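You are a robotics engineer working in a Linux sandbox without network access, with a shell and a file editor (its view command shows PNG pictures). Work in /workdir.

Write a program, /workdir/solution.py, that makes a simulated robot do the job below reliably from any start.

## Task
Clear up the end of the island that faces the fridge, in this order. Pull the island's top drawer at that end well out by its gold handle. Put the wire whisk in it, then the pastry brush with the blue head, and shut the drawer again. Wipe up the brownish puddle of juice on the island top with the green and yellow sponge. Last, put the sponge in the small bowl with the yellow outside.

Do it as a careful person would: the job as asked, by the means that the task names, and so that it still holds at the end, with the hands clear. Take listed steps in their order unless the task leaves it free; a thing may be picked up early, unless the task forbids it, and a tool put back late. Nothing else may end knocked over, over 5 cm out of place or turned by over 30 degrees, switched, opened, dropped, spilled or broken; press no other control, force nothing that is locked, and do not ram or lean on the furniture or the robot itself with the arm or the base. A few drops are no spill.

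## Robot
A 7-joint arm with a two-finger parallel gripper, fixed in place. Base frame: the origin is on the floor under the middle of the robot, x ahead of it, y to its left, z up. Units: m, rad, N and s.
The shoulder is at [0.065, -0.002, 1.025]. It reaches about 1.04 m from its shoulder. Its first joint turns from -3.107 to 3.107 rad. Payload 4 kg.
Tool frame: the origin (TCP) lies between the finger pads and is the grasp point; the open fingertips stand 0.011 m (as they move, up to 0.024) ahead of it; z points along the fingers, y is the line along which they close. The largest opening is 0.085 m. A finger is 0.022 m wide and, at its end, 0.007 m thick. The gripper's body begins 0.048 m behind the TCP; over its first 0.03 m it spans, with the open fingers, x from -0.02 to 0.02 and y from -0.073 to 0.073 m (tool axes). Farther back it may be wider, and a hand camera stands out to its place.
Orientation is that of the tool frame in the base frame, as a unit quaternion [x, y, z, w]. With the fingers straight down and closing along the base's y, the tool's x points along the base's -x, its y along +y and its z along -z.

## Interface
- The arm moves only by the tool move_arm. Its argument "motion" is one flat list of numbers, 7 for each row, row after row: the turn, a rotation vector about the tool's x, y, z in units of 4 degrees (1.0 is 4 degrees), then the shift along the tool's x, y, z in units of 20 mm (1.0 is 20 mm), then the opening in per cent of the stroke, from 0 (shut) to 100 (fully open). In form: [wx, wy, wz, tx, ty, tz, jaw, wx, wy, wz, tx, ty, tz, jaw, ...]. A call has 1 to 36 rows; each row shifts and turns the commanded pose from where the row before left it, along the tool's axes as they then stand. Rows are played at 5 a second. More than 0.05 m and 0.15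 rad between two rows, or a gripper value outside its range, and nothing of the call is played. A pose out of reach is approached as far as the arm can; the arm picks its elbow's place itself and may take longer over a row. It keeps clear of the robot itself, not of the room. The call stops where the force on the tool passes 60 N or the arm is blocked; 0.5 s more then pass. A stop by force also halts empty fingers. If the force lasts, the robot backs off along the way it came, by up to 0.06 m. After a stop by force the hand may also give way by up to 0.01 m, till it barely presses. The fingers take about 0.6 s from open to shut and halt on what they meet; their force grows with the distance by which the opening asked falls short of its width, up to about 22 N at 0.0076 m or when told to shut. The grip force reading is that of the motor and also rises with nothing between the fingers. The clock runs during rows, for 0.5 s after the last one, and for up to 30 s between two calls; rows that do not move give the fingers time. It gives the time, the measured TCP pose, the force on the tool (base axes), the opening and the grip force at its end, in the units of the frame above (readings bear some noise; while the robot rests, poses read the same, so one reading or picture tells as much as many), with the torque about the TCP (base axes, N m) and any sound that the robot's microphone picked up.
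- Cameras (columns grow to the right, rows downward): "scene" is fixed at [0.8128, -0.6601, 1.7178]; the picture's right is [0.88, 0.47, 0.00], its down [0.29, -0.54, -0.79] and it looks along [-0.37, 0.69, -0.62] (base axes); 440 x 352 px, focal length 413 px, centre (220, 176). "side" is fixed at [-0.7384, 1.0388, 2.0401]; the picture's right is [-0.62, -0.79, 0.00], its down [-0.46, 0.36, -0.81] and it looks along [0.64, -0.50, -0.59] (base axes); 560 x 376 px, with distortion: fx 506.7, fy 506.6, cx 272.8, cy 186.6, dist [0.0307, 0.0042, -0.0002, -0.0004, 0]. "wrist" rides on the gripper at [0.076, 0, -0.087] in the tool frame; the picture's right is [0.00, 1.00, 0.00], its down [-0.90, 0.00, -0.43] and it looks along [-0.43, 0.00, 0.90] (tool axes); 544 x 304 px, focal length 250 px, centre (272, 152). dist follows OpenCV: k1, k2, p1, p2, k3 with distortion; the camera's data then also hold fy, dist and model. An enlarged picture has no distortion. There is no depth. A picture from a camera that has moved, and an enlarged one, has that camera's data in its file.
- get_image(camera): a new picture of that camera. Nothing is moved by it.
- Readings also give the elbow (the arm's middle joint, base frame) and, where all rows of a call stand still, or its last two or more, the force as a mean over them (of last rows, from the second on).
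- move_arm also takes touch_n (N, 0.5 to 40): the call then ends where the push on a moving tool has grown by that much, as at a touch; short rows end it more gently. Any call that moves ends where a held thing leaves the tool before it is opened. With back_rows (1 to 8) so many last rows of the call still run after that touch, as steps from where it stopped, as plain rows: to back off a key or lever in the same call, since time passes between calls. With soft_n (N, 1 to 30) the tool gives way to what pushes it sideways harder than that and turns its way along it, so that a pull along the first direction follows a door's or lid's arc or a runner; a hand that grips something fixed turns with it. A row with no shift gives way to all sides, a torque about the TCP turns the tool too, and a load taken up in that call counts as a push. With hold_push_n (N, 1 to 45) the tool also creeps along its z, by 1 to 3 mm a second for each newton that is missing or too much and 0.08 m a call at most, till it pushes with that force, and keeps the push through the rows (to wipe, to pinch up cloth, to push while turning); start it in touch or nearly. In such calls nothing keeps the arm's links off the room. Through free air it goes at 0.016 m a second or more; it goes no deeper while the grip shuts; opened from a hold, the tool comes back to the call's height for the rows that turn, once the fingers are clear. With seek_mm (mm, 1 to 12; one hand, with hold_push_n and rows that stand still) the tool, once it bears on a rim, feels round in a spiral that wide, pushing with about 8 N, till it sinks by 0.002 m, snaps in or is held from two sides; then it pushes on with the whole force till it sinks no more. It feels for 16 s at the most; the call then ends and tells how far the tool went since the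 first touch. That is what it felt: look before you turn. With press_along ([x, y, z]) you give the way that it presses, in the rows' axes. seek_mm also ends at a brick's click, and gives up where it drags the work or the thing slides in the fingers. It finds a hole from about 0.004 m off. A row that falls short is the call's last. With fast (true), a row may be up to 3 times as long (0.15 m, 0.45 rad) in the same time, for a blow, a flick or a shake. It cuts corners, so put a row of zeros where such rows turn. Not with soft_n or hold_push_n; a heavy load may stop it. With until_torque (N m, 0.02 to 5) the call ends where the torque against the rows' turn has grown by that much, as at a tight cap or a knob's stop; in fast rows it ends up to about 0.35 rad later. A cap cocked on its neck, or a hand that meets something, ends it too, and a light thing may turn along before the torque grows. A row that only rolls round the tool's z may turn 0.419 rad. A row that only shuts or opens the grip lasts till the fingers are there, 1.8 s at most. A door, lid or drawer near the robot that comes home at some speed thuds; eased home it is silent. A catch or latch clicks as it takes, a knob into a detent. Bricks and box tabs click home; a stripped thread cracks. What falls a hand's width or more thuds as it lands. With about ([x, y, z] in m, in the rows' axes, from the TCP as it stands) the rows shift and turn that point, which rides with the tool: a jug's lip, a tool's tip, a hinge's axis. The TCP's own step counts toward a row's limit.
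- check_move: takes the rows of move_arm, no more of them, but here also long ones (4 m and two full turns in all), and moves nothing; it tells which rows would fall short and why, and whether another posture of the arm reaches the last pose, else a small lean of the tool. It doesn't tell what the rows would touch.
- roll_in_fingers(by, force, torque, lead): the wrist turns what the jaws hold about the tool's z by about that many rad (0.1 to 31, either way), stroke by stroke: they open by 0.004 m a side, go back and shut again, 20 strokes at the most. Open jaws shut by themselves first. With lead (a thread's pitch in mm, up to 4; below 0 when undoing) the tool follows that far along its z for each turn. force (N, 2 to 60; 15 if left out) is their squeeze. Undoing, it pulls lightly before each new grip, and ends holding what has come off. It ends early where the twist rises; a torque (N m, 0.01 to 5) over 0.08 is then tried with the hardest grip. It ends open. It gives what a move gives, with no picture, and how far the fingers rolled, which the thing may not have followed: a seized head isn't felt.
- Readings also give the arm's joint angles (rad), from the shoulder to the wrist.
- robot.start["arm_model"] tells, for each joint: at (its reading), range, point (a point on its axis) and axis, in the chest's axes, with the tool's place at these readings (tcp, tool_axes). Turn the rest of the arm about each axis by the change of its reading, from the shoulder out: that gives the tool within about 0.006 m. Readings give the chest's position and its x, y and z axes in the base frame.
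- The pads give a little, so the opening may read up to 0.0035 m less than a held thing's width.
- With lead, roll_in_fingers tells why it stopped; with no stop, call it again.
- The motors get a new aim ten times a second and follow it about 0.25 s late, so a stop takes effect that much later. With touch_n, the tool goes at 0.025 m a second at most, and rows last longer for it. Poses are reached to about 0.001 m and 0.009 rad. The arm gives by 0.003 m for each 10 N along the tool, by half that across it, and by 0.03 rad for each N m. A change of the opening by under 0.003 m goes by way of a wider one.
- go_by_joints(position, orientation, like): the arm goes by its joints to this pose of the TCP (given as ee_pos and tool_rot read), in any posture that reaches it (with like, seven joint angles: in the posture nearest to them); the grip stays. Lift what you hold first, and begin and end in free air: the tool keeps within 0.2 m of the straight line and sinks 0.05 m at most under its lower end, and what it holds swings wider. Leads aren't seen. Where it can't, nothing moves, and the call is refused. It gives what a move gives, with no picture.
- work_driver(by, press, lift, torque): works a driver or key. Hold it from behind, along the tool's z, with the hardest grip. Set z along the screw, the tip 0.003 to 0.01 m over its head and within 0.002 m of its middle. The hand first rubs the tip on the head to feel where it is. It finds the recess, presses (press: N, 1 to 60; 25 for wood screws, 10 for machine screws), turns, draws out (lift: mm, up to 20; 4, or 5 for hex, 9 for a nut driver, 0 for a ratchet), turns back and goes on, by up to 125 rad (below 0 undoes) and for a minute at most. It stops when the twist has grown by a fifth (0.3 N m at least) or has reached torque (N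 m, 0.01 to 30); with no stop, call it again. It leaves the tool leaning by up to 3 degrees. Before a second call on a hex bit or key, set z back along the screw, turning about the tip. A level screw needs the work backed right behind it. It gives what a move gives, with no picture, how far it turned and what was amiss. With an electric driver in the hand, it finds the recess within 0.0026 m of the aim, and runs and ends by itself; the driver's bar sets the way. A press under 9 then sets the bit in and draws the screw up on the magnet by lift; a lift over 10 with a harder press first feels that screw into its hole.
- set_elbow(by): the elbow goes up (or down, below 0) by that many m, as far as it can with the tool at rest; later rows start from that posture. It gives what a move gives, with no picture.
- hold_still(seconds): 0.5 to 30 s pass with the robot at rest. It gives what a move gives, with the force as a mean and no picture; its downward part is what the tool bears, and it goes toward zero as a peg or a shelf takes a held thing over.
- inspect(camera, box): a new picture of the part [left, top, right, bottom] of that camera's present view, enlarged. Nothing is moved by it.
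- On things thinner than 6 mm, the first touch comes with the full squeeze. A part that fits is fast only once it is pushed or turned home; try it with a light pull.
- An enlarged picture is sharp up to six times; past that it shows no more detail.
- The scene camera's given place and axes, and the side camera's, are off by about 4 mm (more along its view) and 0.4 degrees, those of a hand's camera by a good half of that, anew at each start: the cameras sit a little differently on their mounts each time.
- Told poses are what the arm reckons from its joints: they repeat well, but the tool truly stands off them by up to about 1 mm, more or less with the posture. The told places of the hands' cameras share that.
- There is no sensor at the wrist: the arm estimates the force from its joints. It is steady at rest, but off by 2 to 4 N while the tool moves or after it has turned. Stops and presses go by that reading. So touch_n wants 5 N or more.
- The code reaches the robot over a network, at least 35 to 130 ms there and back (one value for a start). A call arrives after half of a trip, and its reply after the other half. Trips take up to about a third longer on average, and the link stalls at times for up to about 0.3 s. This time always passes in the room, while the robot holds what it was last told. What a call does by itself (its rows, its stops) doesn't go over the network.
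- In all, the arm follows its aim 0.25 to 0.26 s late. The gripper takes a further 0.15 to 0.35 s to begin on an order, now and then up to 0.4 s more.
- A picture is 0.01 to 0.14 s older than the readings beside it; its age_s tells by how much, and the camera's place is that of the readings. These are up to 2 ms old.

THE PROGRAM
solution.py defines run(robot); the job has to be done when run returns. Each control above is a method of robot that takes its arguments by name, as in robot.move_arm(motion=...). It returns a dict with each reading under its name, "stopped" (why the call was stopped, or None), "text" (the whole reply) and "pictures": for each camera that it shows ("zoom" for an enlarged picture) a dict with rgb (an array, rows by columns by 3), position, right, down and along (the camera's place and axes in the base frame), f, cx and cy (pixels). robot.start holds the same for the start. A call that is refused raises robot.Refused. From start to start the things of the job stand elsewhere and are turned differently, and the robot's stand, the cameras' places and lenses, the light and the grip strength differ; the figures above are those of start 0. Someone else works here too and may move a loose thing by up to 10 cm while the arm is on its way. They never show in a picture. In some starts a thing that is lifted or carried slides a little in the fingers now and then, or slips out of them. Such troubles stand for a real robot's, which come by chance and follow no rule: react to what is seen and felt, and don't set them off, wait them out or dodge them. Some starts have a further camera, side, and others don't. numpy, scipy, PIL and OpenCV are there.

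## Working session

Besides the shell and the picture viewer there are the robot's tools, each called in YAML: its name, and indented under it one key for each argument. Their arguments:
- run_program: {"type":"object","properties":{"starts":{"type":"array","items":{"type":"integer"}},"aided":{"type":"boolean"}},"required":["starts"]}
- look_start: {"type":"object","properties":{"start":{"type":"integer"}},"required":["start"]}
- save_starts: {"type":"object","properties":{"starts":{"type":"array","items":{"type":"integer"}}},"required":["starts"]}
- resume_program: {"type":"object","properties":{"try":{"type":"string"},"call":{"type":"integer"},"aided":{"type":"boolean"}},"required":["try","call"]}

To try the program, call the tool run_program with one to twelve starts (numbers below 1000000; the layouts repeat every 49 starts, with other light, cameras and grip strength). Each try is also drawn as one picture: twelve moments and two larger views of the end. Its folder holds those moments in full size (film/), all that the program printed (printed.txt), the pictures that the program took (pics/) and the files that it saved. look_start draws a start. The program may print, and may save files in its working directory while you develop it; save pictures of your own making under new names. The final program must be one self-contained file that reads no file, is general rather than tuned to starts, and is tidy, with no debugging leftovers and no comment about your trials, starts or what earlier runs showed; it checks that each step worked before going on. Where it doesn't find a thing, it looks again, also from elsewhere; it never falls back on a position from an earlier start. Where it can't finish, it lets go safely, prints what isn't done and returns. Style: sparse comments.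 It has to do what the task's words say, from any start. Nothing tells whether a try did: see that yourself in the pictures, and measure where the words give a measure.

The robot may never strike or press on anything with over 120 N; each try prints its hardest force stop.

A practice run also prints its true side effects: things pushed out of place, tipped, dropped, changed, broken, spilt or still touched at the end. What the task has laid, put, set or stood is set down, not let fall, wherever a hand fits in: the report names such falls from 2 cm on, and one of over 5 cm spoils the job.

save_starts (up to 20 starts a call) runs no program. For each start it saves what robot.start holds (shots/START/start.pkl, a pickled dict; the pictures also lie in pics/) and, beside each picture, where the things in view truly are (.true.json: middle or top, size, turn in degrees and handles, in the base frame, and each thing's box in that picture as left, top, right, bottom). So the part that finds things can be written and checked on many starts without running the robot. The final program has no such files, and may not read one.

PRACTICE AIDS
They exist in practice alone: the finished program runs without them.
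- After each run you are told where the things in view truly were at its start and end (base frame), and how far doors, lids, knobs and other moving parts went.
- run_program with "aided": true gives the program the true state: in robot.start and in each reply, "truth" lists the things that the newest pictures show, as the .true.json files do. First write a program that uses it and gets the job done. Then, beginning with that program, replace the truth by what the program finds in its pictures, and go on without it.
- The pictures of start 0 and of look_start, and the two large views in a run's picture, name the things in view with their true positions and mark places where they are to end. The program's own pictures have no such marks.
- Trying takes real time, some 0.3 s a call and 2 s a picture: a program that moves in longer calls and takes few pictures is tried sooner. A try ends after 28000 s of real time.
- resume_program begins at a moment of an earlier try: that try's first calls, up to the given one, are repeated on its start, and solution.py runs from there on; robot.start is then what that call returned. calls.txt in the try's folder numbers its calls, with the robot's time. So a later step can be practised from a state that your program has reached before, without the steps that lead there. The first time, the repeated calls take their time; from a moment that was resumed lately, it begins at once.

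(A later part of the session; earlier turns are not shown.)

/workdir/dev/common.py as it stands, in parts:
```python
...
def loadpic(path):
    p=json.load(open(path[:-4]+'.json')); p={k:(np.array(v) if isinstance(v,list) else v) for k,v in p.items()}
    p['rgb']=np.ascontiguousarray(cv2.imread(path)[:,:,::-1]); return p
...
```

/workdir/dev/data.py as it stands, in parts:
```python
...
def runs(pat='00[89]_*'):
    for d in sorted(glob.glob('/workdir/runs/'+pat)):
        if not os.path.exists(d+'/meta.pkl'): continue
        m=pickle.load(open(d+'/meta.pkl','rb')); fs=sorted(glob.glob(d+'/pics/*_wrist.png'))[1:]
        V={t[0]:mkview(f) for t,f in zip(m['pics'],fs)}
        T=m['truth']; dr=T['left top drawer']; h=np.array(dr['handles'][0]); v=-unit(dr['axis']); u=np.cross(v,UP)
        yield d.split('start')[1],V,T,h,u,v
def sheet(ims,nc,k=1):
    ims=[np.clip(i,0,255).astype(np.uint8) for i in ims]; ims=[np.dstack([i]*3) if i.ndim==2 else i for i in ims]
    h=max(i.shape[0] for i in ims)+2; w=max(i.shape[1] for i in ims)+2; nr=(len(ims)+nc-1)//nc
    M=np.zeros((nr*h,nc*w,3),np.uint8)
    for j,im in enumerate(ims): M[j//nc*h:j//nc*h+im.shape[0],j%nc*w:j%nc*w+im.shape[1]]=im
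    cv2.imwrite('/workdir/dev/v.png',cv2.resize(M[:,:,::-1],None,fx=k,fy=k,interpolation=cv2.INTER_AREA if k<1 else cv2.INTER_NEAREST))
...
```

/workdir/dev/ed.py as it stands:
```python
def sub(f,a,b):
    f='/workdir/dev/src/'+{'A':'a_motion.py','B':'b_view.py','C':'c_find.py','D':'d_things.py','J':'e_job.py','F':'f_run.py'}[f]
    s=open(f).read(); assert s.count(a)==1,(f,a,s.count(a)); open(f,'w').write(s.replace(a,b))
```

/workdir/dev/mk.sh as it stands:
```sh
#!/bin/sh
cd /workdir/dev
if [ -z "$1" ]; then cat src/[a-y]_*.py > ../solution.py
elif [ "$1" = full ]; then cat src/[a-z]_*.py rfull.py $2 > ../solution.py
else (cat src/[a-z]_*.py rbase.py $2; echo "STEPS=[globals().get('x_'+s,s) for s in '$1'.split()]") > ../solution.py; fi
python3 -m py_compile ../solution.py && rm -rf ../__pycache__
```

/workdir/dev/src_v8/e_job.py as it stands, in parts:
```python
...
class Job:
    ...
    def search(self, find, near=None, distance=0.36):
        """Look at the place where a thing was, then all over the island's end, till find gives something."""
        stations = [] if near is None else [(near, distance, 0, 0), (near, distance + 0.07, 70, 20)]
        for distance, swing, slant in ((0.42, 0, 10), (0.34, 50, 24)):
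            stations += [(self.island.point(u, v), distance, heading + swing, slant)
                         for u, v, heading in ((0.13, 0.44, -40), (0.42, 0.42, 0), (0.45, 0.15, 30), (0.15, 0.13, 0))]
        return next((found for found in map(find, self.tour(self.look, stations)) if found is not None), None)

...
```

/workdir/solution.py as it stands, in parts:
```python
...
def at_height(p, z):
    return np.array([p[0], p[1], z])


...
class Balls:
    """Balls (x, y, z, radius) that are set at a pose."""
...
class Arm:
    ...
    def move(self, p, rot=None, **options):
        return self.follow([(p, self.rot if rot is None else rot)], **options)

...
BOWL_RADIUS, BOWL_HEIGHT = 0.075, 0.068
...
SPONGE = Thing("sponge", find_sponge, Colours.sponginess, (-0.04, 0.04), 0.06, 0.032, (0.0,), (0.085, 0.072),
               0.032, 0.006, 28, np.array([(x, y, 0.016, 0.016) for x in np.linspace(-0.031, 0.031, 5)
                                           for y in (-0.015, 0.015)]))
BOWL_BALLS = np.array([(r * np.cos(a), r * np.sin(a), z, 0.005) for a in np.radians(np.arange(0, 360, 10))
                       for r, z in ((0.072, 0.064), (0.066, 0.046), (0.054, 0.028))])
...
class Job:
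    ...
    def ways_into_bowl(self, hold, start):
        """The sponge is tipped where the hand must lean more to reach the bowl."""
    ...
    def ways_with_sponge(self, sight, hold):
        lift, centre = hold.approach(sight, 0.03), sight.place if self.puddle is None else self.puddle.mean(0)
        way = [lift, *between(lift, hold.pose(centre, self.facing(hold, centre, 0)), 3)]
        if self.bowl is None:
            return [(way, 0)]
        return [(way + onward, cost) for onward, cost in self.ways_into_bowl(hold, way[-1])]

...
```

```bash
cd /workdir/dev; ./mk.sh; sed -n '/== wipe/,$p' ../runs/066_start1222/log.txt | grep -v "> rank" | sed 's/ q \[[^]]*\]//' | cut -c1-230 | head -70
```

```text
== wipe
#107 291.4 move 12  [0.4032, 0.2709, 0.8791] F [-2.4, 0.1, -1.9] w 0.0851 0.1  
#108 293.6 move 8  [0.5021, 0.4252, 1.0666] F [-0.7, 0.1, -2.6] w 0.0851 0.0  
#109 296.6 move 12  [0.2225, 0.6662, 1.1046] F [-2.3, -0.6, -1.0] w 0.0851 0.0  
#110 get_image {'camera': 'wrist'}
#111 299.1 move 8  [0.0773, 0.6356, 1.1637] F [-1.2, 0.4, -1.7] w 0.0851 0.0  
#112 301.0 go_b 0  [0.0777, 0.6352, 1.1626] F [-1.7, -0.3, -3.3] w 0.0851 0.0 dq 0.01 
#113 get_image {'camera': 'wrist'}
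   > follow_bowl True 0.1s
   > locate (array([0.0552, 0.6741, 0.9097]), array([-1.    ,  0.0019, -0.    ]), 0.98) 0.5s
   > resting (np.float64(0.91), np.float64(0.0)) 0.0s
#114 307.3 move 12  [0.0643, 0.6519, 1.0217] F [-1.3, -4.6, -2.0] w 0.0851 0.0  
#115 get_image {'camera': 'wrist'}
   > refind (array([0.0552, 0.6743, 0.9097]), array([-0.9997, -0.0261,  0.    ]), 0.72) 0.1s
#116 308.6 move 2  [0.0632, 0.6603, 0.9825] F [-0.9, -4.1, -1.2] w 0.0724 0.1  
#117 310.8 move 8 {'touch_n': 8} [0.0643, 0.6709, 0.9448] F [1.3, 0.6, 0.7] w 0.0724 0.1  
#118 get_image {'camera': 'wrist'}
   > refind (array([0.0552, 0.6748, 0.9097]), array([-0.9999, -0.0163,  0.    ]), 0.84) 0.1s
   MOVED 119 sponge [0.054 0.677 0.927] by [-1.  2.  1.] in tool [-1.  1. 25.] None
#119 312.4 move 2  [0.0648, 0.671, 0.9489] F [2.2, -1.3, 4.7] w 0.034 8.2  mean force: [1.81, -0.55, 3.34]
   MOVED 120 sponge [0.052 0.68  0.942] by [-2.  3. 15.] in tool [-4.  2. 32.] None
#120 313.4 move 2  [0.0638, 0.6709, 0.9702] F [1.1, -0.4, -0.6] w 0.0336 5.5  
   MOVED 121 sponge [0.297 0.741 0.936] by [245.  61.  -6.] in tool [-5.  3. 32.] None
#121 316.4 move 11  [0.2949, 0.7261, 0.9647] F [-0.3, 2.2, -1.0] w 0.0329 5.1  
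   MOVED 122 sponge [0.277 0.765 0.939] by [-20.  24.   3.] in tool [-6.  2. 33.] None
#122 323.0 move 30  [0.2755, 0.7511, 0.9697] F [-0.5, 1.9, -1.5] w 0.0329 4.7  
   MOVED 123 sponge [0.386 0.693 1.03 ] by [109. -72.  91.] in tool [-11.   2.  35.] None
   MOVED 123 strawberry [0.77  0.8   0.926] by [ 29. -55.   3.] in tool [-46. 359. 238.] 30.0
#123 325.5 move 8  [0.376, 0.6857, 1.0645] F [-0.2, 4.4, -1.4] w 0.0329 4.2  
   MOVED 124 strawberry [0.741 0.855 0.923] by [-29.  55.  -3.] in tool [  6. 336. 263.] 142.0
   MOVED 124 strawberry [0.77  0.8   0.926] by [ 29. -55.   3.] in tool [-46. 359. 238.] 30.0
#124 get_image {'camera': 'wrist'}
   > juice_left None 0.3s
== put
   MOVED 125 sponge [0.16  0.796 1.042] by [-226.  103.   12.] in tool [-11.   2.  34.] None
#125 328.5 move 10  [0.1501, 0.7888, 1.0759] F [0.1, 3.5, -1.1] w 0.0329 4.7  
#126 get_image {'camera': 'wrist'}
   > follow_bowl True 0.1s
   MOVED 127 sponge [0.284 0.88  1.004] by [124.  84. -38.] in tool [-11.  -2.  34.] None
   MOVED 127 cereal bowl [0.383 0.923 0.944] by [107.  44.   0.] in tool [-38.  76. 127.] 25.0
#127 331.4 move 8  [0.2758, 0.8662, 1.0366] F [-1.5, 4.2, -0.4] w 0.0329 4.4  
   MOVED 128 sponge [0.283 0.887 0.952] by [ -1.   7. -52.] in tool [-2.  2. 34.] None
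#128 334.6 move 12 {'touch_n': 6} [0.2739, 0.8664, 0.9771] F [-1.2, -0.9, 0.9] w 0.0329 4.9  
#129 get_image {'camera': 'wrist'}
   MOVED 130 sponge [0.286 0.883 1.032] by [ 3. -4. 80.] in tool [-10.   2.  36.] None
#130 336.7 move 6  [0.2743, 0.8671, 1.064] F [0.1, 0.0, -1.9] w 0.0325 4.2  
   !! Trouble the sponge is not seen in the bowl
   MOVED 131 sponge [0.056 0.68  1.03 ] by [-230. -203.   -2.] in tool [-9.  2. 36.] None
#131 340.2 move 13  [0.0652, 0.6692, 1.0648] F [0.8, -2.3, -0.6] w 0.0325 4.4  
   MOVED 132 sponge [0.055 0.682 0.927] by [  -1.    2. -103.] in tool [-3.  5. 31.] None
#132 345.8 move 24 {'touch_n': 6} [0.067, 0.6705, 0.9543] F [-0.2, -1.9, 3.1] w 0.0329 5.3  stopped in row 24: the force on the tool changed by as much as was asked; the commanded pose now lies on the row's line, as far along as t
   MOVED 133 sponge [0.056 0.676 0.926] by [ 1. -6. -1.] in tool [-4. -1. 29.] None
#133 347.2 move 2  [0.066, 0.6705, 0.9525] F [-0.5, -1.1, -0.2] w 0.0728 0.1  mean force: [-0.29, -0.87, 0.84]
#134 348.2 move 2  [0.0664, 0.6697, 1.0188] F [-1.3, -1.5, -2.4] w 0.0728 0.1  
#135 351.3 move 12  [0.1413, 0.7192, 1.0887] F [-1.5, 1.1, 0.3] w 0.0851 0.0  
#136 353.5 move 8  [0.244, 0.7411, 1.1237] F [-0.7, 1.6, -1.2] w 0.0851 0.1  
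#137 get_image {'camera': 'wrist'}
   > follow_bowl True 0.0s
   > sponge_in_bowl False 0.3s
#138 356.2 move 9  [0.0582, 0.6304, 1.1609] F [-0.4, 2.6, 0.8] w 0.0851 0.2  
#139 358.6 go_b 0  [0.0582, 0.6315, 1.1629] F [-0.8, 1.8, 0.0] w 0.0851 0.1 dq 0.02 
#140 get_image {'camera': 'wrist'}
   > follow_bowl False 0.1s
   > locate (array([0.056 , 0.6741, 0.9097]), array([-1.    ,  0.0019, -0.    ]), 0.98) 0.4s
   > resting (np.float64(0.91), np.float64(0.0)) 0.0s
#141 365.6 move 16  [0.0671, 0.6506, 1.02] F [0.4, -1.8, -0.1] w 0.0851 0.0  
#142 get_image {'camera': 'wrist'}
   > refind (array([0.056 , 0.6751, 0.9097]), array([-1.    ,  0.0019,  0.    ]), 0.72) 0.1s
#143 367.2 move 2  [0.0685, 0.6622, 0.9824] F [0.1, -1.6, 1.0] w 0.0724 0.1  
#144 369.6 move 9 {'touch_n': 8} [0.0685, 0.6721, 0.9423] F [-1.1, 1.2, -0.5] w 0.0724 0.0  
```

```bash
cd /workdir/dev; cat > x16.py <<'E'
import glob,re,numpy as np
out=[]
for f in sorted(glob.glob('/workdir/runs/0[3-6]*/log.txt')):
    t=open(f).read()
    if '== wipe' not in t: continue
    L=t.split('== wipe')[1].split('\n'); rec=[]; pend=None
    for l in L:
        m=re.search(r'MOVED \d+ sponge .* in tool \[([^\]]*)\]',l)
        if m: pend=np.array(m.group(1).split(),float)
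        w=re.search(r' w (0\.\d+) ',l)
        if w:
            if pend is not None and float(w.group(1))<0.04: rec.append(pend)
            elif rec and float(w.group(1))>0.05: break
            pend=None
    if len(rec)>3:
        r=np.array(rec)-rec[0]; r=r[np.abs(r).max(1)<40]; out.append((r[:,2].max(),r[:,0].min(),r[:,0].max(),f.split('/')[3]))
out.sort(reverse=True); print(len(out))
print(out[:8]); print(np.percentile([o[:3] for o in out],[5,50,95],axis=0))
E
python3 x16.py; grep -c "MOVED.*cereal" ../runs/0[3-6]*/log.txt | grep -v ":0"| tr '\n' ' '; grep -h "MOVED.*cereal" ../runs/0[3-6]*/log.txt | cut -c1-80 | head -20
```

```text
85
[(np.float64(11.0), np.float64(-10.0), np.float64(0.0), '066_start1222'), (np.float64(7.0), np.float64(-2.0), np.float64(0.0), '045_start407'), (np.float64(7.0), np.float64(-2.0), np.float64(0.0), '030_start198'), (np.float64(7.0), np.float64(-3.0), np.float64(0.0), '046_start500'), (np.float64(7.0), np.float64(-3.0), np.float64(0.0), '046_start443'), (np.float64(7.0), np.float64(-3.0), np.float64(0.0), '035_start300'), (np.float64(7.0), np.float64(-3.0), np.float64(0.0), '031_start10'), (np.float64(6.0), np.float64(-1.0), np.float64(0.0), '033_start198')]
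[[ 1. -3.  0.]
 [ 5. -2.  0.]
 [ 7.  0.  1.]]
../runs/030_start193/log.txt:2 ../runs/034_start287/log.txt:1 ../runs/066_start1222/log.txt:1    MOVED 129 cereal bowl [0.272 0.876 0.948] by [-4. -3.  4.] in tool [-13. -10.
   MOVED 130 cereal bowl [0.276 0.879 0.944] by [ 4.  3. -4.] in tool [-67. -33.
   MOVED 54 cereal bowl [0.631 0.786 0.944] by [ 8. -7.  0.] in tool [204. -19. 
   MOVED 127 cereal bowl [0.383 0.923 0.944] by [107.  44.   0.] in tool [-38.  
```

```bash
cd /workdir/dev; diff -rq src src_v8; python3 - <<'E'
from ed import sub
sub('J','''        rim = [Balls(BOWL_BALLS, self.bowl, np.eye(3))]
        across''','''        rim, clear = [Balls(BOWL_BALLS, self.bowl, np.eye(3))], self.bowl[2] + BOWL_HEIGHT + 0.04
        across''')
sub('J','''(self.bowl[2] + BOWL_HEIGHT + 0.018 + Balls(''','''(clear + Balls(''')
sub('J','''self.bowl[2] + BOWL_HEIGHT + 0.018 + hold.tcp[2]''','''clear + hold.tcp[2]''')
sub('J','''    def ways_with_sponge(self, sight, hold):
''','''    def ways_with_sponge(self, sight, hold):
        """The sponge hangs askew from fingers that lean sideways, so these are the last choice."""
''')
sub('J','''        if self.bowl is None:
            return [(way, 0)]
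        return [(way + onward, cost) for onward, cost in self.ways_into_bowl(hold, way[-1])]
''','''        ends = [([], 0)] if self.bowl is None else self.ways_into_bowl(hold, way[-1])
        return [(way + end, cost + abs(hold.roll) / 14) for end, cost in ends]
''')
sub('J','''arm.move(at_height(arm.p, over[2] + 0.03), rot, step=0.015)''','''arm.move(at_height(arm.p, over[2] + 0.01), rot, step=0.015)''')
sub('J','''for rise in (0, 0.016, 0.035, 0.055):''','''for rise in (0, 0.016, 0.035, 0.075 if hold.thing is SPONGE else 0.055):''')
E
./mk.sh; awk 'length>120' ../solution.py; diff final_v8.py ../solution.py
```

```text
1401c1401
<         for rise in (0, 0.016, 0.035, 0.055):
---
>         for rise in (0, 0.016, 0.035, 0.075 if hold.thing is SPONGE else 0.055):
1479c1479
<         rim = [Balls(BOWL_BALLS, self.bowl, np.eye(3))]
---
>         rim, clear = [Balls(BOWL_BALLS, self.bowl, np.eye(3))], self.bowl[2] + BOWL_HEIGHT + 0.04
1487,1488c1487,1488
<             over = p + UP * (self.bowl[2] + BOWL_HEIGHT + 0.018 + Balls(hold.with_hand(), p, rot).reach(-UP))
<             high = (at_height(start[0], self.bowl[2] + BOWL_HEIGHT + 0.018 + hold.tcp[2]), start[1])
---
>             over = p + UP * (clear + Balls(hold.with_hand(), p, rot).reach(-UP))
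>             high = (at_height(start[0], clear + hold.tcp[2]), start[1])
1493a1494
>         """The sponge hangs askew from fingers that lean sideways, so these are the last choice."""
1496,1498c1497,1498
<         if self.bowl is None:
<             return [(way, 0)]
<         return [(way + onward, cost) for onward, cost in self.ways_into_bowl(hold, way[-1])]
---
>         ends = [([], 0)] if self.bowl is None else self.ways_into_bowl(hold, way[-1])
>         return [(way + end, cost + abs(hold.roll) / 14) for end, cost in ends]
1633c1633
<         arm.move(at_height(arm.p, over[2] + 0.03), rot, step=0.015)
---
>         arm.move(at_height(arm.p, over[2] + 0.01), rot, step=0.015)
```

run_program:
  starts: [1222,1218,1220]

```text
start 1222: the program ran to its end; ended at 306 s after 134 calls; force stops 0; side effects: none; picture: runs/067_start1222/film.png
truly, at the start (base frame, m): left top drawer middle [0.368, 0.654, 0.766], slid to 0.0 (shut 0.0, open 0.46); whisk middle [0.02, 0.87, 0.937], turned 90.0 degrees; pastry brush middle [0.066, 0.506, 0.916], turned -133.0 degrees; sponge middle [0.055, 0.675, 0.926]; cereal bowl middle [0.276, 0.879, 0.944], turned 49.0 degrees
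truly, at the end (base frame, m): left top drawer middle [0.368, 0.654, 0.766], slid to 0.0 (shut 0.0, open 0.46); whisk middle [0.216, 0.609, 0.769], turned -176.0 degrees; pastry brush middle [0.332, 0.578, 0.748], turned 180.0 degrees; sponge middle [0.277, 0.882, 0.951]; cereal bowl middle [0.276, 0.879, 0.944], turned 49.0 degrees; lemon middle [0.45, 1.02, 0.938], turned 0.0 degrees; kitchen scale middle [0.57, 0.87, 0.919], turned 0.0 degrees; kitchen scale tare button middle [0.625, 0.784, 0.929], slid to -0.0 (shut 0.0, open 0.002)
truly, parts that move: left top drawer slides from 0 (shut) to 460 (open) mm: 0 at the start, 0 to 232.5 on the way, 0 at the end; kitchen scale tare button slides from 0 (shut) to 2 (open) mm: -0 at the start, -0 to -0 on the way, -0 at the end; right pantry door turns from 0 (shut) to 105 (open) degrees: 0 at the start, 0 to 0 on the way, 0 at the end; left pantry door turns from 0 (shut) to 95 (open) degrees: 0 at the start, 0 to 0 on the way, 0 at the end; dial turns from 0 (shut) to 355 (open) degrees: 0 at the start, 0 to 0 on the way, 0 at the end
All done.

start 1218: the program ran to its end; ended at 319 s after 144 calls; force stops 0; side effects: none; picture: runs/067_start1218/film.png
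truly, at the start (base frame, m): left top drawer middle [0.718, 0.554, 0.766], slid to 0.0 (shut 0.0, open 0.46); whisk middle [0.37, 0.77, 0.937], turned 90.0 degrees; pastry brush middle [0.66, 0.436, 0.916], turned 31.0 degrees; sponge middle [0.376, 0.551, 0.926]; cereal bowl middle [0.623, 0.793, 0.944], turned 81.0 degrees
truly, at the end (base frame, m): left top drawer middle [0.718, 0.554, 0.766], slid to 0.0 (shut 0.0, open 0.46); whisk middle [0.584, 0.67, 0.769], turned -1.0 degrees; pastry brush middle [0.549, 0.456, 0.748], turned -1.0 degrees; sponge middle [0.629, 0.803, 0.953]; cereal bowl middle [0.623, 0.793, 0.944], turned 81.0 degrees; lemon middle [0.8, 0.92, 0.938], turned 0.0 degrees; apple middle [0.437, 1.041, 0.955], turned 0.0 degrees; serving bowl middle [0.47, 1.05, 0.96], turned 0.0 degrees; orange middle [0.503, 1.071, 0.956], turned 39.0 degrees; water jug middle [0.72, 1.05, 1.015], turned -60.0 degrees; kitchen scale middle [0.92, 0.77, 0.919], turned 0.0 degrees
truly, parts that move: left top drawer slides from 0 (shut) to 460 (open) mm: 0 at the start, 0 to 400.6 on the way, 0 at the end; left pantry door turns from 0 (shut) to 95 (open) degrees: 0 at the start, 0 to 0 on the way, 0 at the end; right pantry door turns from 0 (shut) to 105 (open) degrees: 0 at the start, 0 to 0 on the way, 0 at the end; dial turns from 0 (shut) to 355 (open) degrees: 0 at the start, 0 to 0 on the way, 0 at the end
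Trying again: the arm finds no way there.
All done.

start 1220: the program ran to its end; ended at 288 s after 137 calls; force stops 0; side effects: none; picture: runs/067_start1220/film.png
truly, at the start (base frame, m): left top drawer middle [0.468, 0.654, 0.766], slid to 0.0 (shut 0.0, open 0.46); whisk middle [0.12, 0.87, 0.937], turned 90.0 degrees; pastry brush middle [0.319, 0.506, 0.916], turned -105.0 degrees; sponge middle [0.083, 0.657, 0.926]; cereal bowl middle [0.25, 0.924, 0.944], turned -3.0 degrees
truly, at the end (base frame, m): left top drawer middle [0.468, 0.654, 0.766], slid to 0.0 (shut 0.0, open 0.46); whisk middle [0.315, 0.613, 0.769], turned -177.0 degrees; pastry brush middle [0.439, 0.58, 0.748], turned 0.0 degrees; sponge middle [0.251, 0.931, 0.952]; cereal bowl middle [0.25, 0.924, 0.944], turned -3.0 degrees; apple middle [0.187, 1.141, 0.955], turned 0.0 degrees; serving bowl middle [0.22, 1.15, 0.96], turned 0.0 degrees; orange middle [0.253, 1.171, 0.956], turned 39.0 degrees; lemon middle [0.55, 1.02, 0.938], turned 0.0 degrees
truly, parts that move: left top drawer slides from 0 (shut) to 460 (open) mm: 0 at the start, 0 to 232.5 on the way, 0 at the end; left pantry door turns from 0 (shut) to 95 (open) degrees: 0 at the start, 0 to 0 on the way, 0 at the end; right pantry door turns from 0 (shut) to 105 (open) degrees: 0 at the start, 0 to 0 on the way, 0 at the end
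All done.
```

```bash
cd /workdir/dev; cp -r src src_v9; cp ../solution.py final_v9.py; md5sum ../solution.py
```

```text
255e27a973b29ee5ced00c0e506e87e3  ../solution.py
```

run_program:
  starts: [1229,1230,1231,1232,1233,1234,1235,1236,1237,1238,1239,1240]

```text
start 1229: the program ran to its end; ended at 283 s after 125 calls; force stops 0; side effects: none; picture: runs/068_start1229/film.png
truly, at the start (base frame, m): left top drawer middle [0.722, 0.061, 0.766], slid to 0.0 (shut 0.0, open 0.46); whisk middle [0.629, 0.46, 0.937], turned 45.0 degrees; pastry brush middle [0.498, 0.089, 0.916], turned 109.0 degrees; sponge middle [0.409, 0.246, 0.926]; cereal bowl middle [0.842, 0.284, 0.944], turned -121.0 degrees
truly, at the end (base frame, m): left top drawer middle [0.722, 0.061, 0.766], slid to 0.0 (shut 0.0, open 0.46); whisk middle [0.567, 0.122, 0.769], turned 135.0 degrees; pastry brush middle [0.66, -0.005, 0.748], turned -45.0 degrees; sponge middle [0.844, 0.285, 0.951]; cereal bowl middle [0.842, 0.284, 0.944], turned -121.0 degrees; lemon middle [1.039, 0.262, 0.938], turned -45.0 degrees; kitchen scale middle [1.018, 0.071, 0.919], turned -45.0 degrees; water jug middle [1.075, 0.411, 1.015], turned -105.0 degrees; serving bowl middle [0.898, 0.587, 0.96], turned -45.0 degrees; apple middle [0.868, 0.604, 0.955], turned -45.0 degrees; orange middle [0.936, 0.579, 0.956], turned -6.0 degrees; kitchen scale tare button middle [0.996, -0.029, 0.929], slid to -0.0 (shut 0.0, open 0.002)
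truly, parts that move: left top drawer slides from 0 (shut) to 460 (open) mm: 0 at the start, 0 to 197 on the way, 0 at the end; kitchen scale tare button slides from 0 (shut) to 2 (open) mm: -0 at the start, -0 to -0 on the way, -0 at the end; right pantry door turns from 0 (shut) to 105 (open) degrees: 0 at the start, 0 to 0 on the way, 0 at the end; left pantry door turns from 0 (shut) to 95 (open) degrees: 0 at the start, 0 to 0 on the way, 0 at the end; dial turns from 0 (shut) to 355 (open) degrees: 0 at the start, 0 to 0 on the way, 0 at the end
All done.

start 1230: the program ran to its end; ended at 295 s after 132 calls; force stops 0; side effects: none; picture: runs/068_start1230/film.png
truly, at the start (base frame, m): left top drawer middle [0.518, 0.604, 0.766], slid to 0.0 (shut 0.0, open 0.46); whisk middle [0.17, 0.82, 0.937], turned 90.0 degrees; pastry brush middle [0.319, 0.469, 0.916], turned 13.0 degrees; sponge middle [0.236, 0.576, 0.926]; cereal bowl middle [0.318, 0.855, 0.944], turned 117.0 degrees
truly, at the end (base frame, m): left top drawer middle [0.518, 0.604, 0.766], slid to 0.0 (shut 0.0, open 0.46); whisk middle [0.329, 0.513, 0.767], turned -179.0 degrees; pastry brush middle [0.521, 0.507, 0.748], turned -1.0 degrees; sponge middle [0.32, 0.863, 0.952]; cereal bowl middle [0.318, 0.855, 0.944], turned 117.0 degrees; apple middle [0.237, 1.091, 0.955], turned 0.0 degrees; serving bowl middle [0.27, 1.1, 0.96], turned 0.0 degrees; orange middle [0.303, 1.121, 0.956], turned 39.0 degrees; lemon middle [0.6, 0.97, 0.938], turned 0.0 degrees
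truly, parts that move: left top drawer slides from 0 (shut) to 460 (open) mm: 0 at the start, 0 to 182.5 on the way, 0 at the end; kitchen scale tare button slides from 0 (shut) to 2 (open) mm: -0 at the start, -0 to -0 on the way, -0 at the end; right pantry door turns from 0 (shut) to 105 (open) degrees: 0 at the start, 0 to 0 on the way, 0 at the end; left pantry door turns from 0 (shut) to 95 (open) degrees: 0 at the start, 0 to 0 on the way, 0 at the end
All done.

start 1231: the program ran to its end; ended at 178 s after 80 calls; force stops 0; side effects: none; picture: runs/068_start1231/film.png
truly, at the start (base frame, m): left top drawer middle [0.418, 0.504, 0.766], slid to 0.0 (shut 0.0, open 0.46); whisk middle [0.07, 0.72, 0.937], turned 90.0 degrees; pastry brush middle [0.166, 0.342, 0.916], turned -31.0 degrees; sponge middle [0.042, 0.509, 0.926]; cereal bowl middle [0.303, 0.77, 0.944], turned 174.0 degrees
truly, at the end (base frame, m): left top drawer middle [0.418, 0.504, 0.766], slid to 0.0 (shut 0.0, open 0.46); whisk middle [0.07, 0.72, 0.937], turned 90.0 degrees; pastry brush middle [0.166, 0.342, 0.916], turned -31.0 degrees; sponge middle [0.305, 0.773, 0.951]; cereal bowl middle [0.303, 0.77, 0.944], turned 174.0 degrees; lemon middle [0.5, 0.87, 0.938], turned 0.0 degrees; water jug middle [0.42, 1.0, 1.015], turned -60.0 degrees; serving bowl middle [0.17, 1.0, 0.96], turned 0.0 degrees; apple middle [0.137, 0.991, 0.955], turned 0.0 degrees; orange middle [0.203, 1.021, 0.956], turned 39.0 degrees; kitchen scale middle [0.62, 0.72, 0.919], turned 0.0 degrees
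truly, parts that move: left top drawer slides from 0 (shut) to 460 (open) mm: 0 at the start, 0 to 82.5 on the way, 0 at the end; kitchen scale tare button slides from 0 (shut) to 2 (open) mm: -0 at the start, -0 to -0 on the way, -0 at the end; left pantry door turns from 0 (shut) to 95 (open) degrees: 0 at the start, 0 to 0 on the way, 0 at the end; right pantry door turns from 0 (shut) to 105 (open) degrees: 0 at the start, 0 to 0 on the way, 0 at the end; dial turns from 0 (shut) to 355 (open) degrees: 0 at the start, 0 to 0 on the way, 0 at the end
Not done: pulling the drawer well out and putting the whisk and the brush in (it meets the robot's pedestal after 0.08 m, too little for the hand)

start 1232: the program ran to its end; ended at 287 s after 127 calls; force stops 0; side effects: none; picture: runs/068_start1232/film.png
truly, at the start (base frame, m): left top drawer middle [0.518, 0.604, 0.766], slid to 0.0 (shut 0.0, open 0.46); whisk middle [0.17, 0.82, 0.937], turned 90.0 degrees; pastry brush middle [0.172, 0.464, 0.916], turned -27.0 degrees; sponge middle [0.276, 0.6, 0.926]; cereal bowl middle [0.312, 0.86, 0.944], turned 97.0 degrees
truly, at the end (base frame, m): left top drawer middle [0.518, 0.604, 0.766], slid to -0.0 (shut 0.0, open 0.46); whisk middle [0.331, 0.531, 0.769], turned 179.0 degrees; pastry brush middle [0.519, 0.505, 0.748], turned -1.0 degrees; sponge middle [0.315, 0.867, 0.952]; cereal bowl middle [0.312, 0.86, 0.944], turned 97.0 degrees; apple middle [0.237, 1.091, 0.955], turned 0.0 degrees; serving bowl middle [0.27, 1.1, 0.96], turned 0.0 degrees; orange middle [0.303, 1.121, 0.956], turned 39.0 degrees
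truly, parts that move: left top drawer slides from 0 (shut) to 460 (open) mm: 0 at the start, 0 to 182.5 on the way, -0 at the end; kitchen scale tare button slides from 0 (shut) to 2 (open) mm: -0 at the start, -0 to -0 on the way, -0 at the end; right pantry door turns from 0 (shut) to 105 (open) degrees: 0 at the start, 0 to 0 on the way, 0 at the end; left pantry door turns from 0 (shut) to 95 (open) degrees: 0 at the start, 0 to 0 on the way, 0 at the end
All done.

start 1233: the program ran to its end; ended at 317 s after 134 calls; force stops 0; side effects: none; picture: runs/068_start1233/film.png
truly, at the start (base frame, m): left top drawer middle [0.568, 0.554, 0.766], slid to 0.0 (shut 0.0, open 0.46); whisk middle [0.22, 0.77, 0.937], turned 90.0 degrees; pastry brush middle [0.323, 0.444, 0.916], turned 2.0 degrees; sponge middle [0.216, 0.553, 0.926]; cereal bowl middle [0.448, 0.812, 0.944], turned -86.0 degrees
truly, at the end (base frame, m): left top drawer middle [0.568, 0.554, 0.766], slid to 0.0 (shut 0.0, open 0.46); whisk middle [0.418, 0.663, 0.769], turned -180.0 degrees; pastry brush middle [0.472, 0.458, 0.748], turned 0.0 degrees; sponge middle [0.452, 0.818, 0.951]; cereal bowl middle [0.448, 0.812, 0.944], turned -86.0 degrees; lemon middle [0.65, 0.92, 0.938], turned 0.0 degrees; apple middle [0.287, 1.041, 0.955], turned 0.0 degrees; serving bowl middle [0.32, 1.05, 0.96], turned 0.0 degrees; orange middle [0.353, 1.071, 0.956], turned 39.0 degrees; water jug middle [0.57, 1.05, 1.015], turned -60.0 degrees; kitchen scale middle [0.77, 0.77, 0.919], turned 0.0 degrees
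truly, parts that move: left top drawer slides from 0 (shut) to 460 (open) mm: 0 at the start, 0 to 399.3 on the way, 0 at the end; kitchen scale tare button slides from 0 (shut) to 2 (open) mm: -0 at the start, -0 to -0 on the way, -0 at the end; left pantry door turns from 0 (shut) to 95 (open) degrees: 0 at the start, 0 to 0 on the way, 0 at the end; right pantry door turns from 0 (shut) to 105 (open) degrees: 0 at the start, 0 to 0 on the way, 0 at the end; dial turns from 0 (shut) to 355 (open) degrees: 0 at the start, 0 to 0 on the way, 0 at the end
All done.

start 1234: the program ran to its end; ended at 317 s after 136 calls; force stops 0; side effects: none; picture: runs/068_start1234/film.png
truly, at the start (base frame, m): left top drawer middle [0.618, 0.504, 0.766], slid to 0.0 (shut 0.0, open 0.46); whisk middle [0.27, 0.72, 0.937], turned 90.0 degrees; pastry brush middle [0.319, 0.368, 0.916], turned -20.0 degrees; sponge middle [0.307, 0.492, 0.926]; cereal bowl middle [0.502, 0.732, 0.944], turned 149.0 degrees
truly, at the end (base frame, m): left top drawer middle [0.618, 0.504, 0.766], slid to 0.0 (shut 0.0, open 0.46); whisk middle [0.467, 0.613, 0.769], turned 179.0 degrees; pastry brush middle [0.517, 0.409, 0.748], turned 0.0 degrees; sponge middle [0.505, 0.738, 0.951]; cereal bowl middle [0.502, 0.732, 0.944], turned 149.0 degrees; lemon middle [0.7, 0.87, 0.938], turned 0.0 degrees; apple middle [0.337, 0.991, 0.955], turned 0.0 degrees; serving bowl middle [0.37, 1.0, 0.96], turned 0.0 degrees; water jug middle [0.62, 1.0, 1.015], turned -60.0 degrees; orange middle [0.403, 1.021, 0.956], turned 39.0 degrees; kitchen scale middle [0.82, 0.72, 0.919], turned 0.0 degrees
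truly, parts that move: left top drawer slides from 0 (shut) to 460 (open) mm: 0 at the start, 0 to 394.5 on the way, 0 at the end; left pantry door turns from 0 (shut) to 95 (open) degrees: 0 at the start, 0 to 0 on the way, 0 at the end; right pantry door turns from 0 (shut) to 105 (open) degrees: 0 at the start, 0 to 0 on the way, 0 at the end; kitchen scale tare button slides from 0 (shut) to 2 (open) mm: -0 at the start, -0 to -0 on the way, -0 at the end
All done.

start 1235: the program ran to its end; ended at 388 s after 168 calls; force stops 0; side effects: none; picture: runs/068_start1235/film.png
truly, at the start (base frame, m): left top drawer middle [0.368, 0.554, 0.766], slid to 0.0 (shut 0.0, open 0.46); whisk middle [0.003, 0.696, 0.937], turned 74.0 degrees; pastry brush middle [0.149, 0.457, 0.916], turned -178.0 degrees; sponge middle [0.025, 0.386, 0.926]; cereal bowl middle [0.18, 0.785, 0.944], turned -107.0 degrees
truly, at the end (base frame, m): left top drawer middle [0.368, 0.554, 0.766], slid to 0.0 (shut 0.0, open 0.46); whisk middle [0.263, 0.535, 0.769], turned 80.0 degrees; pastry brush middle [0.342, 0.494, 0.748], turned 96.0 degrees; sponge middle [0.181, 0.786, 0.95]; cereal bowl middle [0.18, 0.785, 0.944], turned -107.0 degrees; apple middle [0.087, 1.041, 0.955], turned 0.0 degrees; serving bowl middle [0.12, 1.05, 0.96], turned 0.0 degrees; lemon middle [0.45, 0.92, 0.938], turned 0.0 degrees; orange middle [0.153, 1.071, 0.956], turned 39.0 degrees; water jug middle [0.37, 1.05, 1.015], turned -60.0 degrees
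truly, parts that move: left top drawer slides from 0 (shut) to 460 (open) mm: 0 at the start, 0 to 132.5 on the way, 0 at the end; right pantry door turns from 0 (shut) to 105 (open) degrees: 0 at the start, 0 to 0 on the way, 0 at the end; left pantry door turns from 0 (shut) to 95 (open) degrees: 0 at the start, 0 to 0 on the way, 0 at the end
All done.

start 1236: the program ran to its end; ended at 352 s after 150 calls; force stops 0; side effects: none; picture: runs/068_start1236/film.png
truly, at the start (base frame, m): left top drawer middle [0.793, -0.151, 0.766], slid to 0.0 (shut 0.0, open 0.46); whisk middle [0.622, 0.21, 0.937], turned 41.0 degrees; pastry brush middle [0.595, -0.059, 0.916], turned 141.0 degrees; sponge middle [0.535, -0.148, 0.926]; cereal bowl middle [0.832, 0.142, 0.944], turned -68.0 degrees
truly, at the end (base frame, m): left top drawer middle [0.793, -0.151, 0.766], slid to -0.0 (shut 0.0, open 0.46); whisk middle [0.812, 0.005, 0.763], turned -49.0 degrees; pastry brush middle [0.648, -0.145, 0.748], turned 135.0 degrees; sponge middle [0.832, 0.141, 0.951]; cereal bowl middle [0.832, 0.142, 0.944], turned -68.0 degrees; apple middle [0.939, 0.392, 0.955], turned -45.0 degrees; serving bowl middle [0.969, 0.375, 0.96], turned -45.0 degrees; orange middle [1.007, 0.367, 0.956], turned -6.0 degrees; lemon middle [1.11, 0.05, 0.938], turned -45.0 degrees; water jug middle [1.145, 0.198, 1.015], turned -105.0 degrees
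truly, parts that move: left top drawer slides from 0 (shut) to 460 (open) mm: 0 at the start, 0 to 400.8 on the way, -0 at the end; kitchen scale tare button slides from 0 (shut) to 2 (open) mm: -0 at the start, -0 to -0 on the way, -0 at the end; left pantry door turns from 0 (shut) to 95 (open) degrees: 0 at the start, 0 to 0 on the way, 0 at the end; right pantry door turns from 0 (shut) to 105 (open) degrees: 0 at the start, 0 to 0 on the way, 0 at the end
Trying again: the whisk slipped out.
All done.

start 1237: the program ran to its end; ended at 346 s after 153 calls; force stops 0; side effects: none; picture: runs/068_start1237/film.png
truly, at the start (base frame, m): left top drawer middle [0.618, 0.504, 0.766], slid to 0.0 (shut 0.0, open 0.46); whisk middle [0.27, 0.72, 0.937], turned 90.0 degrees; pastry brush middle [0.408, 0.36, 0.916], turned 23.0 degrees; sponge middle [0.264, 0.511, 0.926]; cereal bowl middle [0.516, 0.764, 0.944], turned 96.0 degrees
truly, at the end (base frame, m): left top drawer middle [0.618, 0.504, 0.766], slid to -0.0 (shut 0.0, open 0.46); whisk middle [0.465, 0.615, 0.769], turned 179.0 degrees; pastry brush middle [0.545, 0.532, 0.748], turned -2.0 degrees; sponge middle [0.519, 0.769, 0.951]; cereal bowl middle [0.516, 0.764, 0.944], turned 97.0 degrees; lemon middle [0.7, 0.87, 0.938], turned 0.0 degrees; apple middle [0.337, 0.991, 0.955], turned 0.0 degrees; serving bowl middle [0.37, 1.0, 0.96], turned 0.0 degrees; orange middle [0.403, 1.021, 0.956], turned 39.0 degrees; water jug middle [0.62, 1.0, 1.015], turned -60.0 degrees; kitchen scale middle [0.82, 0.72, 0.919], turned 0.0 degrees
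truly, parts that move: left top drawer slides from 0 (shut) to 460 (open) mm: 0 at the start, 0 to 395.4 on the way, -0 at the end; kitchen scale tare button slides from 0 (shut) to 2 (open) mm: -0 at the start, -0 to -0 on the way, -0 at the end; left pantry door turns from 0 (shut) to 95 (open) degrees: 0 at the start, 0 to 0 on the way, 0 at the end; right pantry door turns from 0 (shut) to 105 (open) degrees: 0 at the start, 0 to 0 on the way, 0 at the end; dial turns from 0 (shut) to 355 (open) degrees: 0 at the start, 0 to 0 on the way, 0 at the end
Trying again: the brush slipped out.
Trying again: the sponge is not seen in the bowl.
All done.

start 1238: the program ran to its end; ended at 180 s after 82 calls; force stops 0; side effects: none; picture: runs/068_start1238/film.png
truly, at the start (base frame, m): left top drawer middle [0.652, 0.132, 0.766], slid to 0.0 (shut 0.0, open 0.46); whisk middle [0.558, 0.531, 0.937], turned 45.0 degrees; pastry brush middle [0.429, 0.281, 0.916], turned -150.0 degrees; sponge middle [0.479, 0.137, 0.926]; cereal bowl middle [0.766, 0.344, 0.944], turned 132.0 degrees
truly, at the end (base frame, m): left top drawer middle [0.652, 0.132, 0.766], slid to 0.0 (shut 0.0, open 0.46); whisk middle [0.558, 0.531, 0.937], turned 45.0 degrees; pastry brush middle [0.429, 0.281, 0.916], turned -150.0 degrees; sponge middle [0.765, 0.345, 0.95]; cereal bowl middle [0.766, 0.344, 0.944], turned 132.0 degrees; lemon middle [0.969, 0.333, 0.938], turned -45.0 degrees; kitchen scale middle [0.947, 0.142, 0.919], turned -45.0 degrees; water jug middle [1.004, 0.481, 1.015], turned -105.0 degrees; kitchen scale tare button middle [0.926, 0.042, 0.929], slid to -0.0 (shut 0.0, open 0.002); serving bowl middle [0.827, 0.658, 0.96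], turned -45.0 degrees; apple middle [0.797, 0.675, 0.955], turned -45.0 degrees; orange middle [0.865, 0.65, 0.956], turned -6.0 degrees
truly, parts that move: left top drawer slides from 0 (shut) to 460 (open) mm: 0 at the start, 0 to 97 on the way, 0 at the end; kitchen scale tare button slides from 0 (shut) to 2 (open) mm: -0 at the start, -0 to -0 on the way, -0 at the end; right pantry door turns from 0 (shut) to 105 (open) degrees: 0 at the start, 0 to 0 on the way, 0 at the end; left pantry door turns from 0 (shut) to 95 (open) degrees: 0 at the start, 0 to 0 on the way, 0 at the end; dial turns from 0 (shut) to 355 (open) degrees: 0 at the start, 0 to 0 on the way, 0 at the end
Not done: pulling the drawer well out and putting the whisk and the brush in (it meets the robot's pedestal after 0.10 m, too little for the hand)

start 1239: the program ran to its end; ended at 298 s after 122 calls; force stops 0; side effects: none; picture: runs/068_start1239/film.png
truly, at the start (base frame, m): left top drawer middle [0.793, -0.08, 0.766], slid to 0.0 (shut 0.0, open 0.46); whisk middle [0.7, 0.318, 0.937], turned 45.0 degrees; pastry brush middle [0.643, -0.05, 0.916], turned 138.0 degrees; sponge middle [0.595, 0.122, 0.926]; cereal bowl middle [0.847, 0.204, 0.944], turned 76.0 degrees
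truly, at the end (base frame, m): left top drawer middle [0.793, -0.08, 0.766], slid to 0.0 (shut 0.0, open 0.46); whisk middle [0.766, 0.106, 0.769], turned 135.0 degrees; pastry brush middle [0.622, -0.049, 0.748], turned 135.0 degrees; sponge middle [0.849, 0.204, 0.951]; cereal bowl middle [0.847, 0.204, 0.944], turned 76.0 degrees; apple middle [0.939, 0.463, 0.955], turned -45.0 degrees; serving bowl middle [0.969, 0.446, 0.96], turned -45.0 degrees; orange middle [1.007, 0.438, 0.956], turned -6.0 degrees; lemon middle [1.11, 0.121, 0.938], turned -45.0 degrees; water jug middle [1.145, 0.269, 1.015], turned -105.0 degrees
truly, parts that move: left top drawer slides from 0 (shut) to 460 (open) mm: 0 at the start, 0 to 399.1 on the way, 0 at the end; kitchen scale tare button slides from 0 (shut) to 2 (open) mm: -0 at the start, -0 to -0 on the way, -0 at the end; left pantry door turns from 0 (shut) to 95 (open) degrees: 0 at the start, 0 to 0 on the way, 0 at the end; right pantry door turns from 0 (shut) to 105 (open) degrees: 0 at the start, 0 to 0 on the way, 0 at the end
All done.

start 1240: the program ran to its end; ended at 311 s after 138 calls; force stops 0; side effects: none; picture: runs/068_start1240/film.png
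truly, at the start (base frame, m): left top drawer middle [0.418, 0.604, 0.766], slid to 0.0 (shut 0.0, open 0.46); whisk middle [0.07, 0.82, 0.937], turned 90.0 degrees; pastry brush middle [0.309, 0.501, 0.916], turned -27.0 degrees; sponge middle [0.033, 0.529, 0.926]; cereal bowl middle [0.276, 0.841, 0.944], turned -89.0 degrees
truly, at the end (base frame, m): left top drawer middle [0.418, 0.604, 0.766], slid to 0.0 (shut 0.0, open 0.46); whisk middle [0.266, 0.528, 0.769], turned 179.0 degrees; pastry brush middle [0.422, 0.504, 0.748], turned 0.0 degrees; sponge middle [0.278, 0.851, 0.953]; cereal bowl middle [0.276, 0.841, 0.944], turned -89.0 degrees; lemon middle [0.5, 0.97, 0.938], turned 0.0 degrees; apple middle [0.137, 1.091, 0.955], turned 0.0 degrees; serving bowl middle [0.17, 1.1, 0.96], turned 0.0 degrees; kitchen scale middle [0.62, 0.82, 0.919], turned 0.0 degrees
truly, parts that move: left top drawer slides from 0 (shut) to 460 (open) mm: 0 at the start, 0 to 182.5 on the way, 0 at the end; kitchen scale tare button slides from 0 (shut) to 2 (open) mm: -0 at the start, -0 to -0 on the way, -0 at the end; right pantry door turns from 0 (shut) to 105 (open) degrees: 0 at the start, 0 to 0 on the way, 0 at the end; left pantry door turns from 0 (shut) to 95 (open) degrees: 0 at the start, 0 to 0 on the way, 0 at the end
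All done.
```

```bash
cd /workdir/dev; cat > x17.py <<'E'
from data import *
import sys
ims=[]
for a in sys.argv[1:]:
    r,lo,hi=a.split(':'); fs=sorted(glob.glob('/workdir/runs/'+r.replace('_','_start')+'/pics/*_wrist.png'))
    for k in list(range(len(fs)))[int(lo):(int(hi) or None)]:
        im=loadpic(fs[k])['rgb'].copy(); cv2.putText(im,f"{r[4:]} {k}",(3,28),0,1,(255,0,0),3); ims.append(im)
sheet(ims,6,0.42)
E
python3 x17.py 068_1236:9:21 068_1237:13:25 068_1237:-12:0
```

```text
(no output)
```

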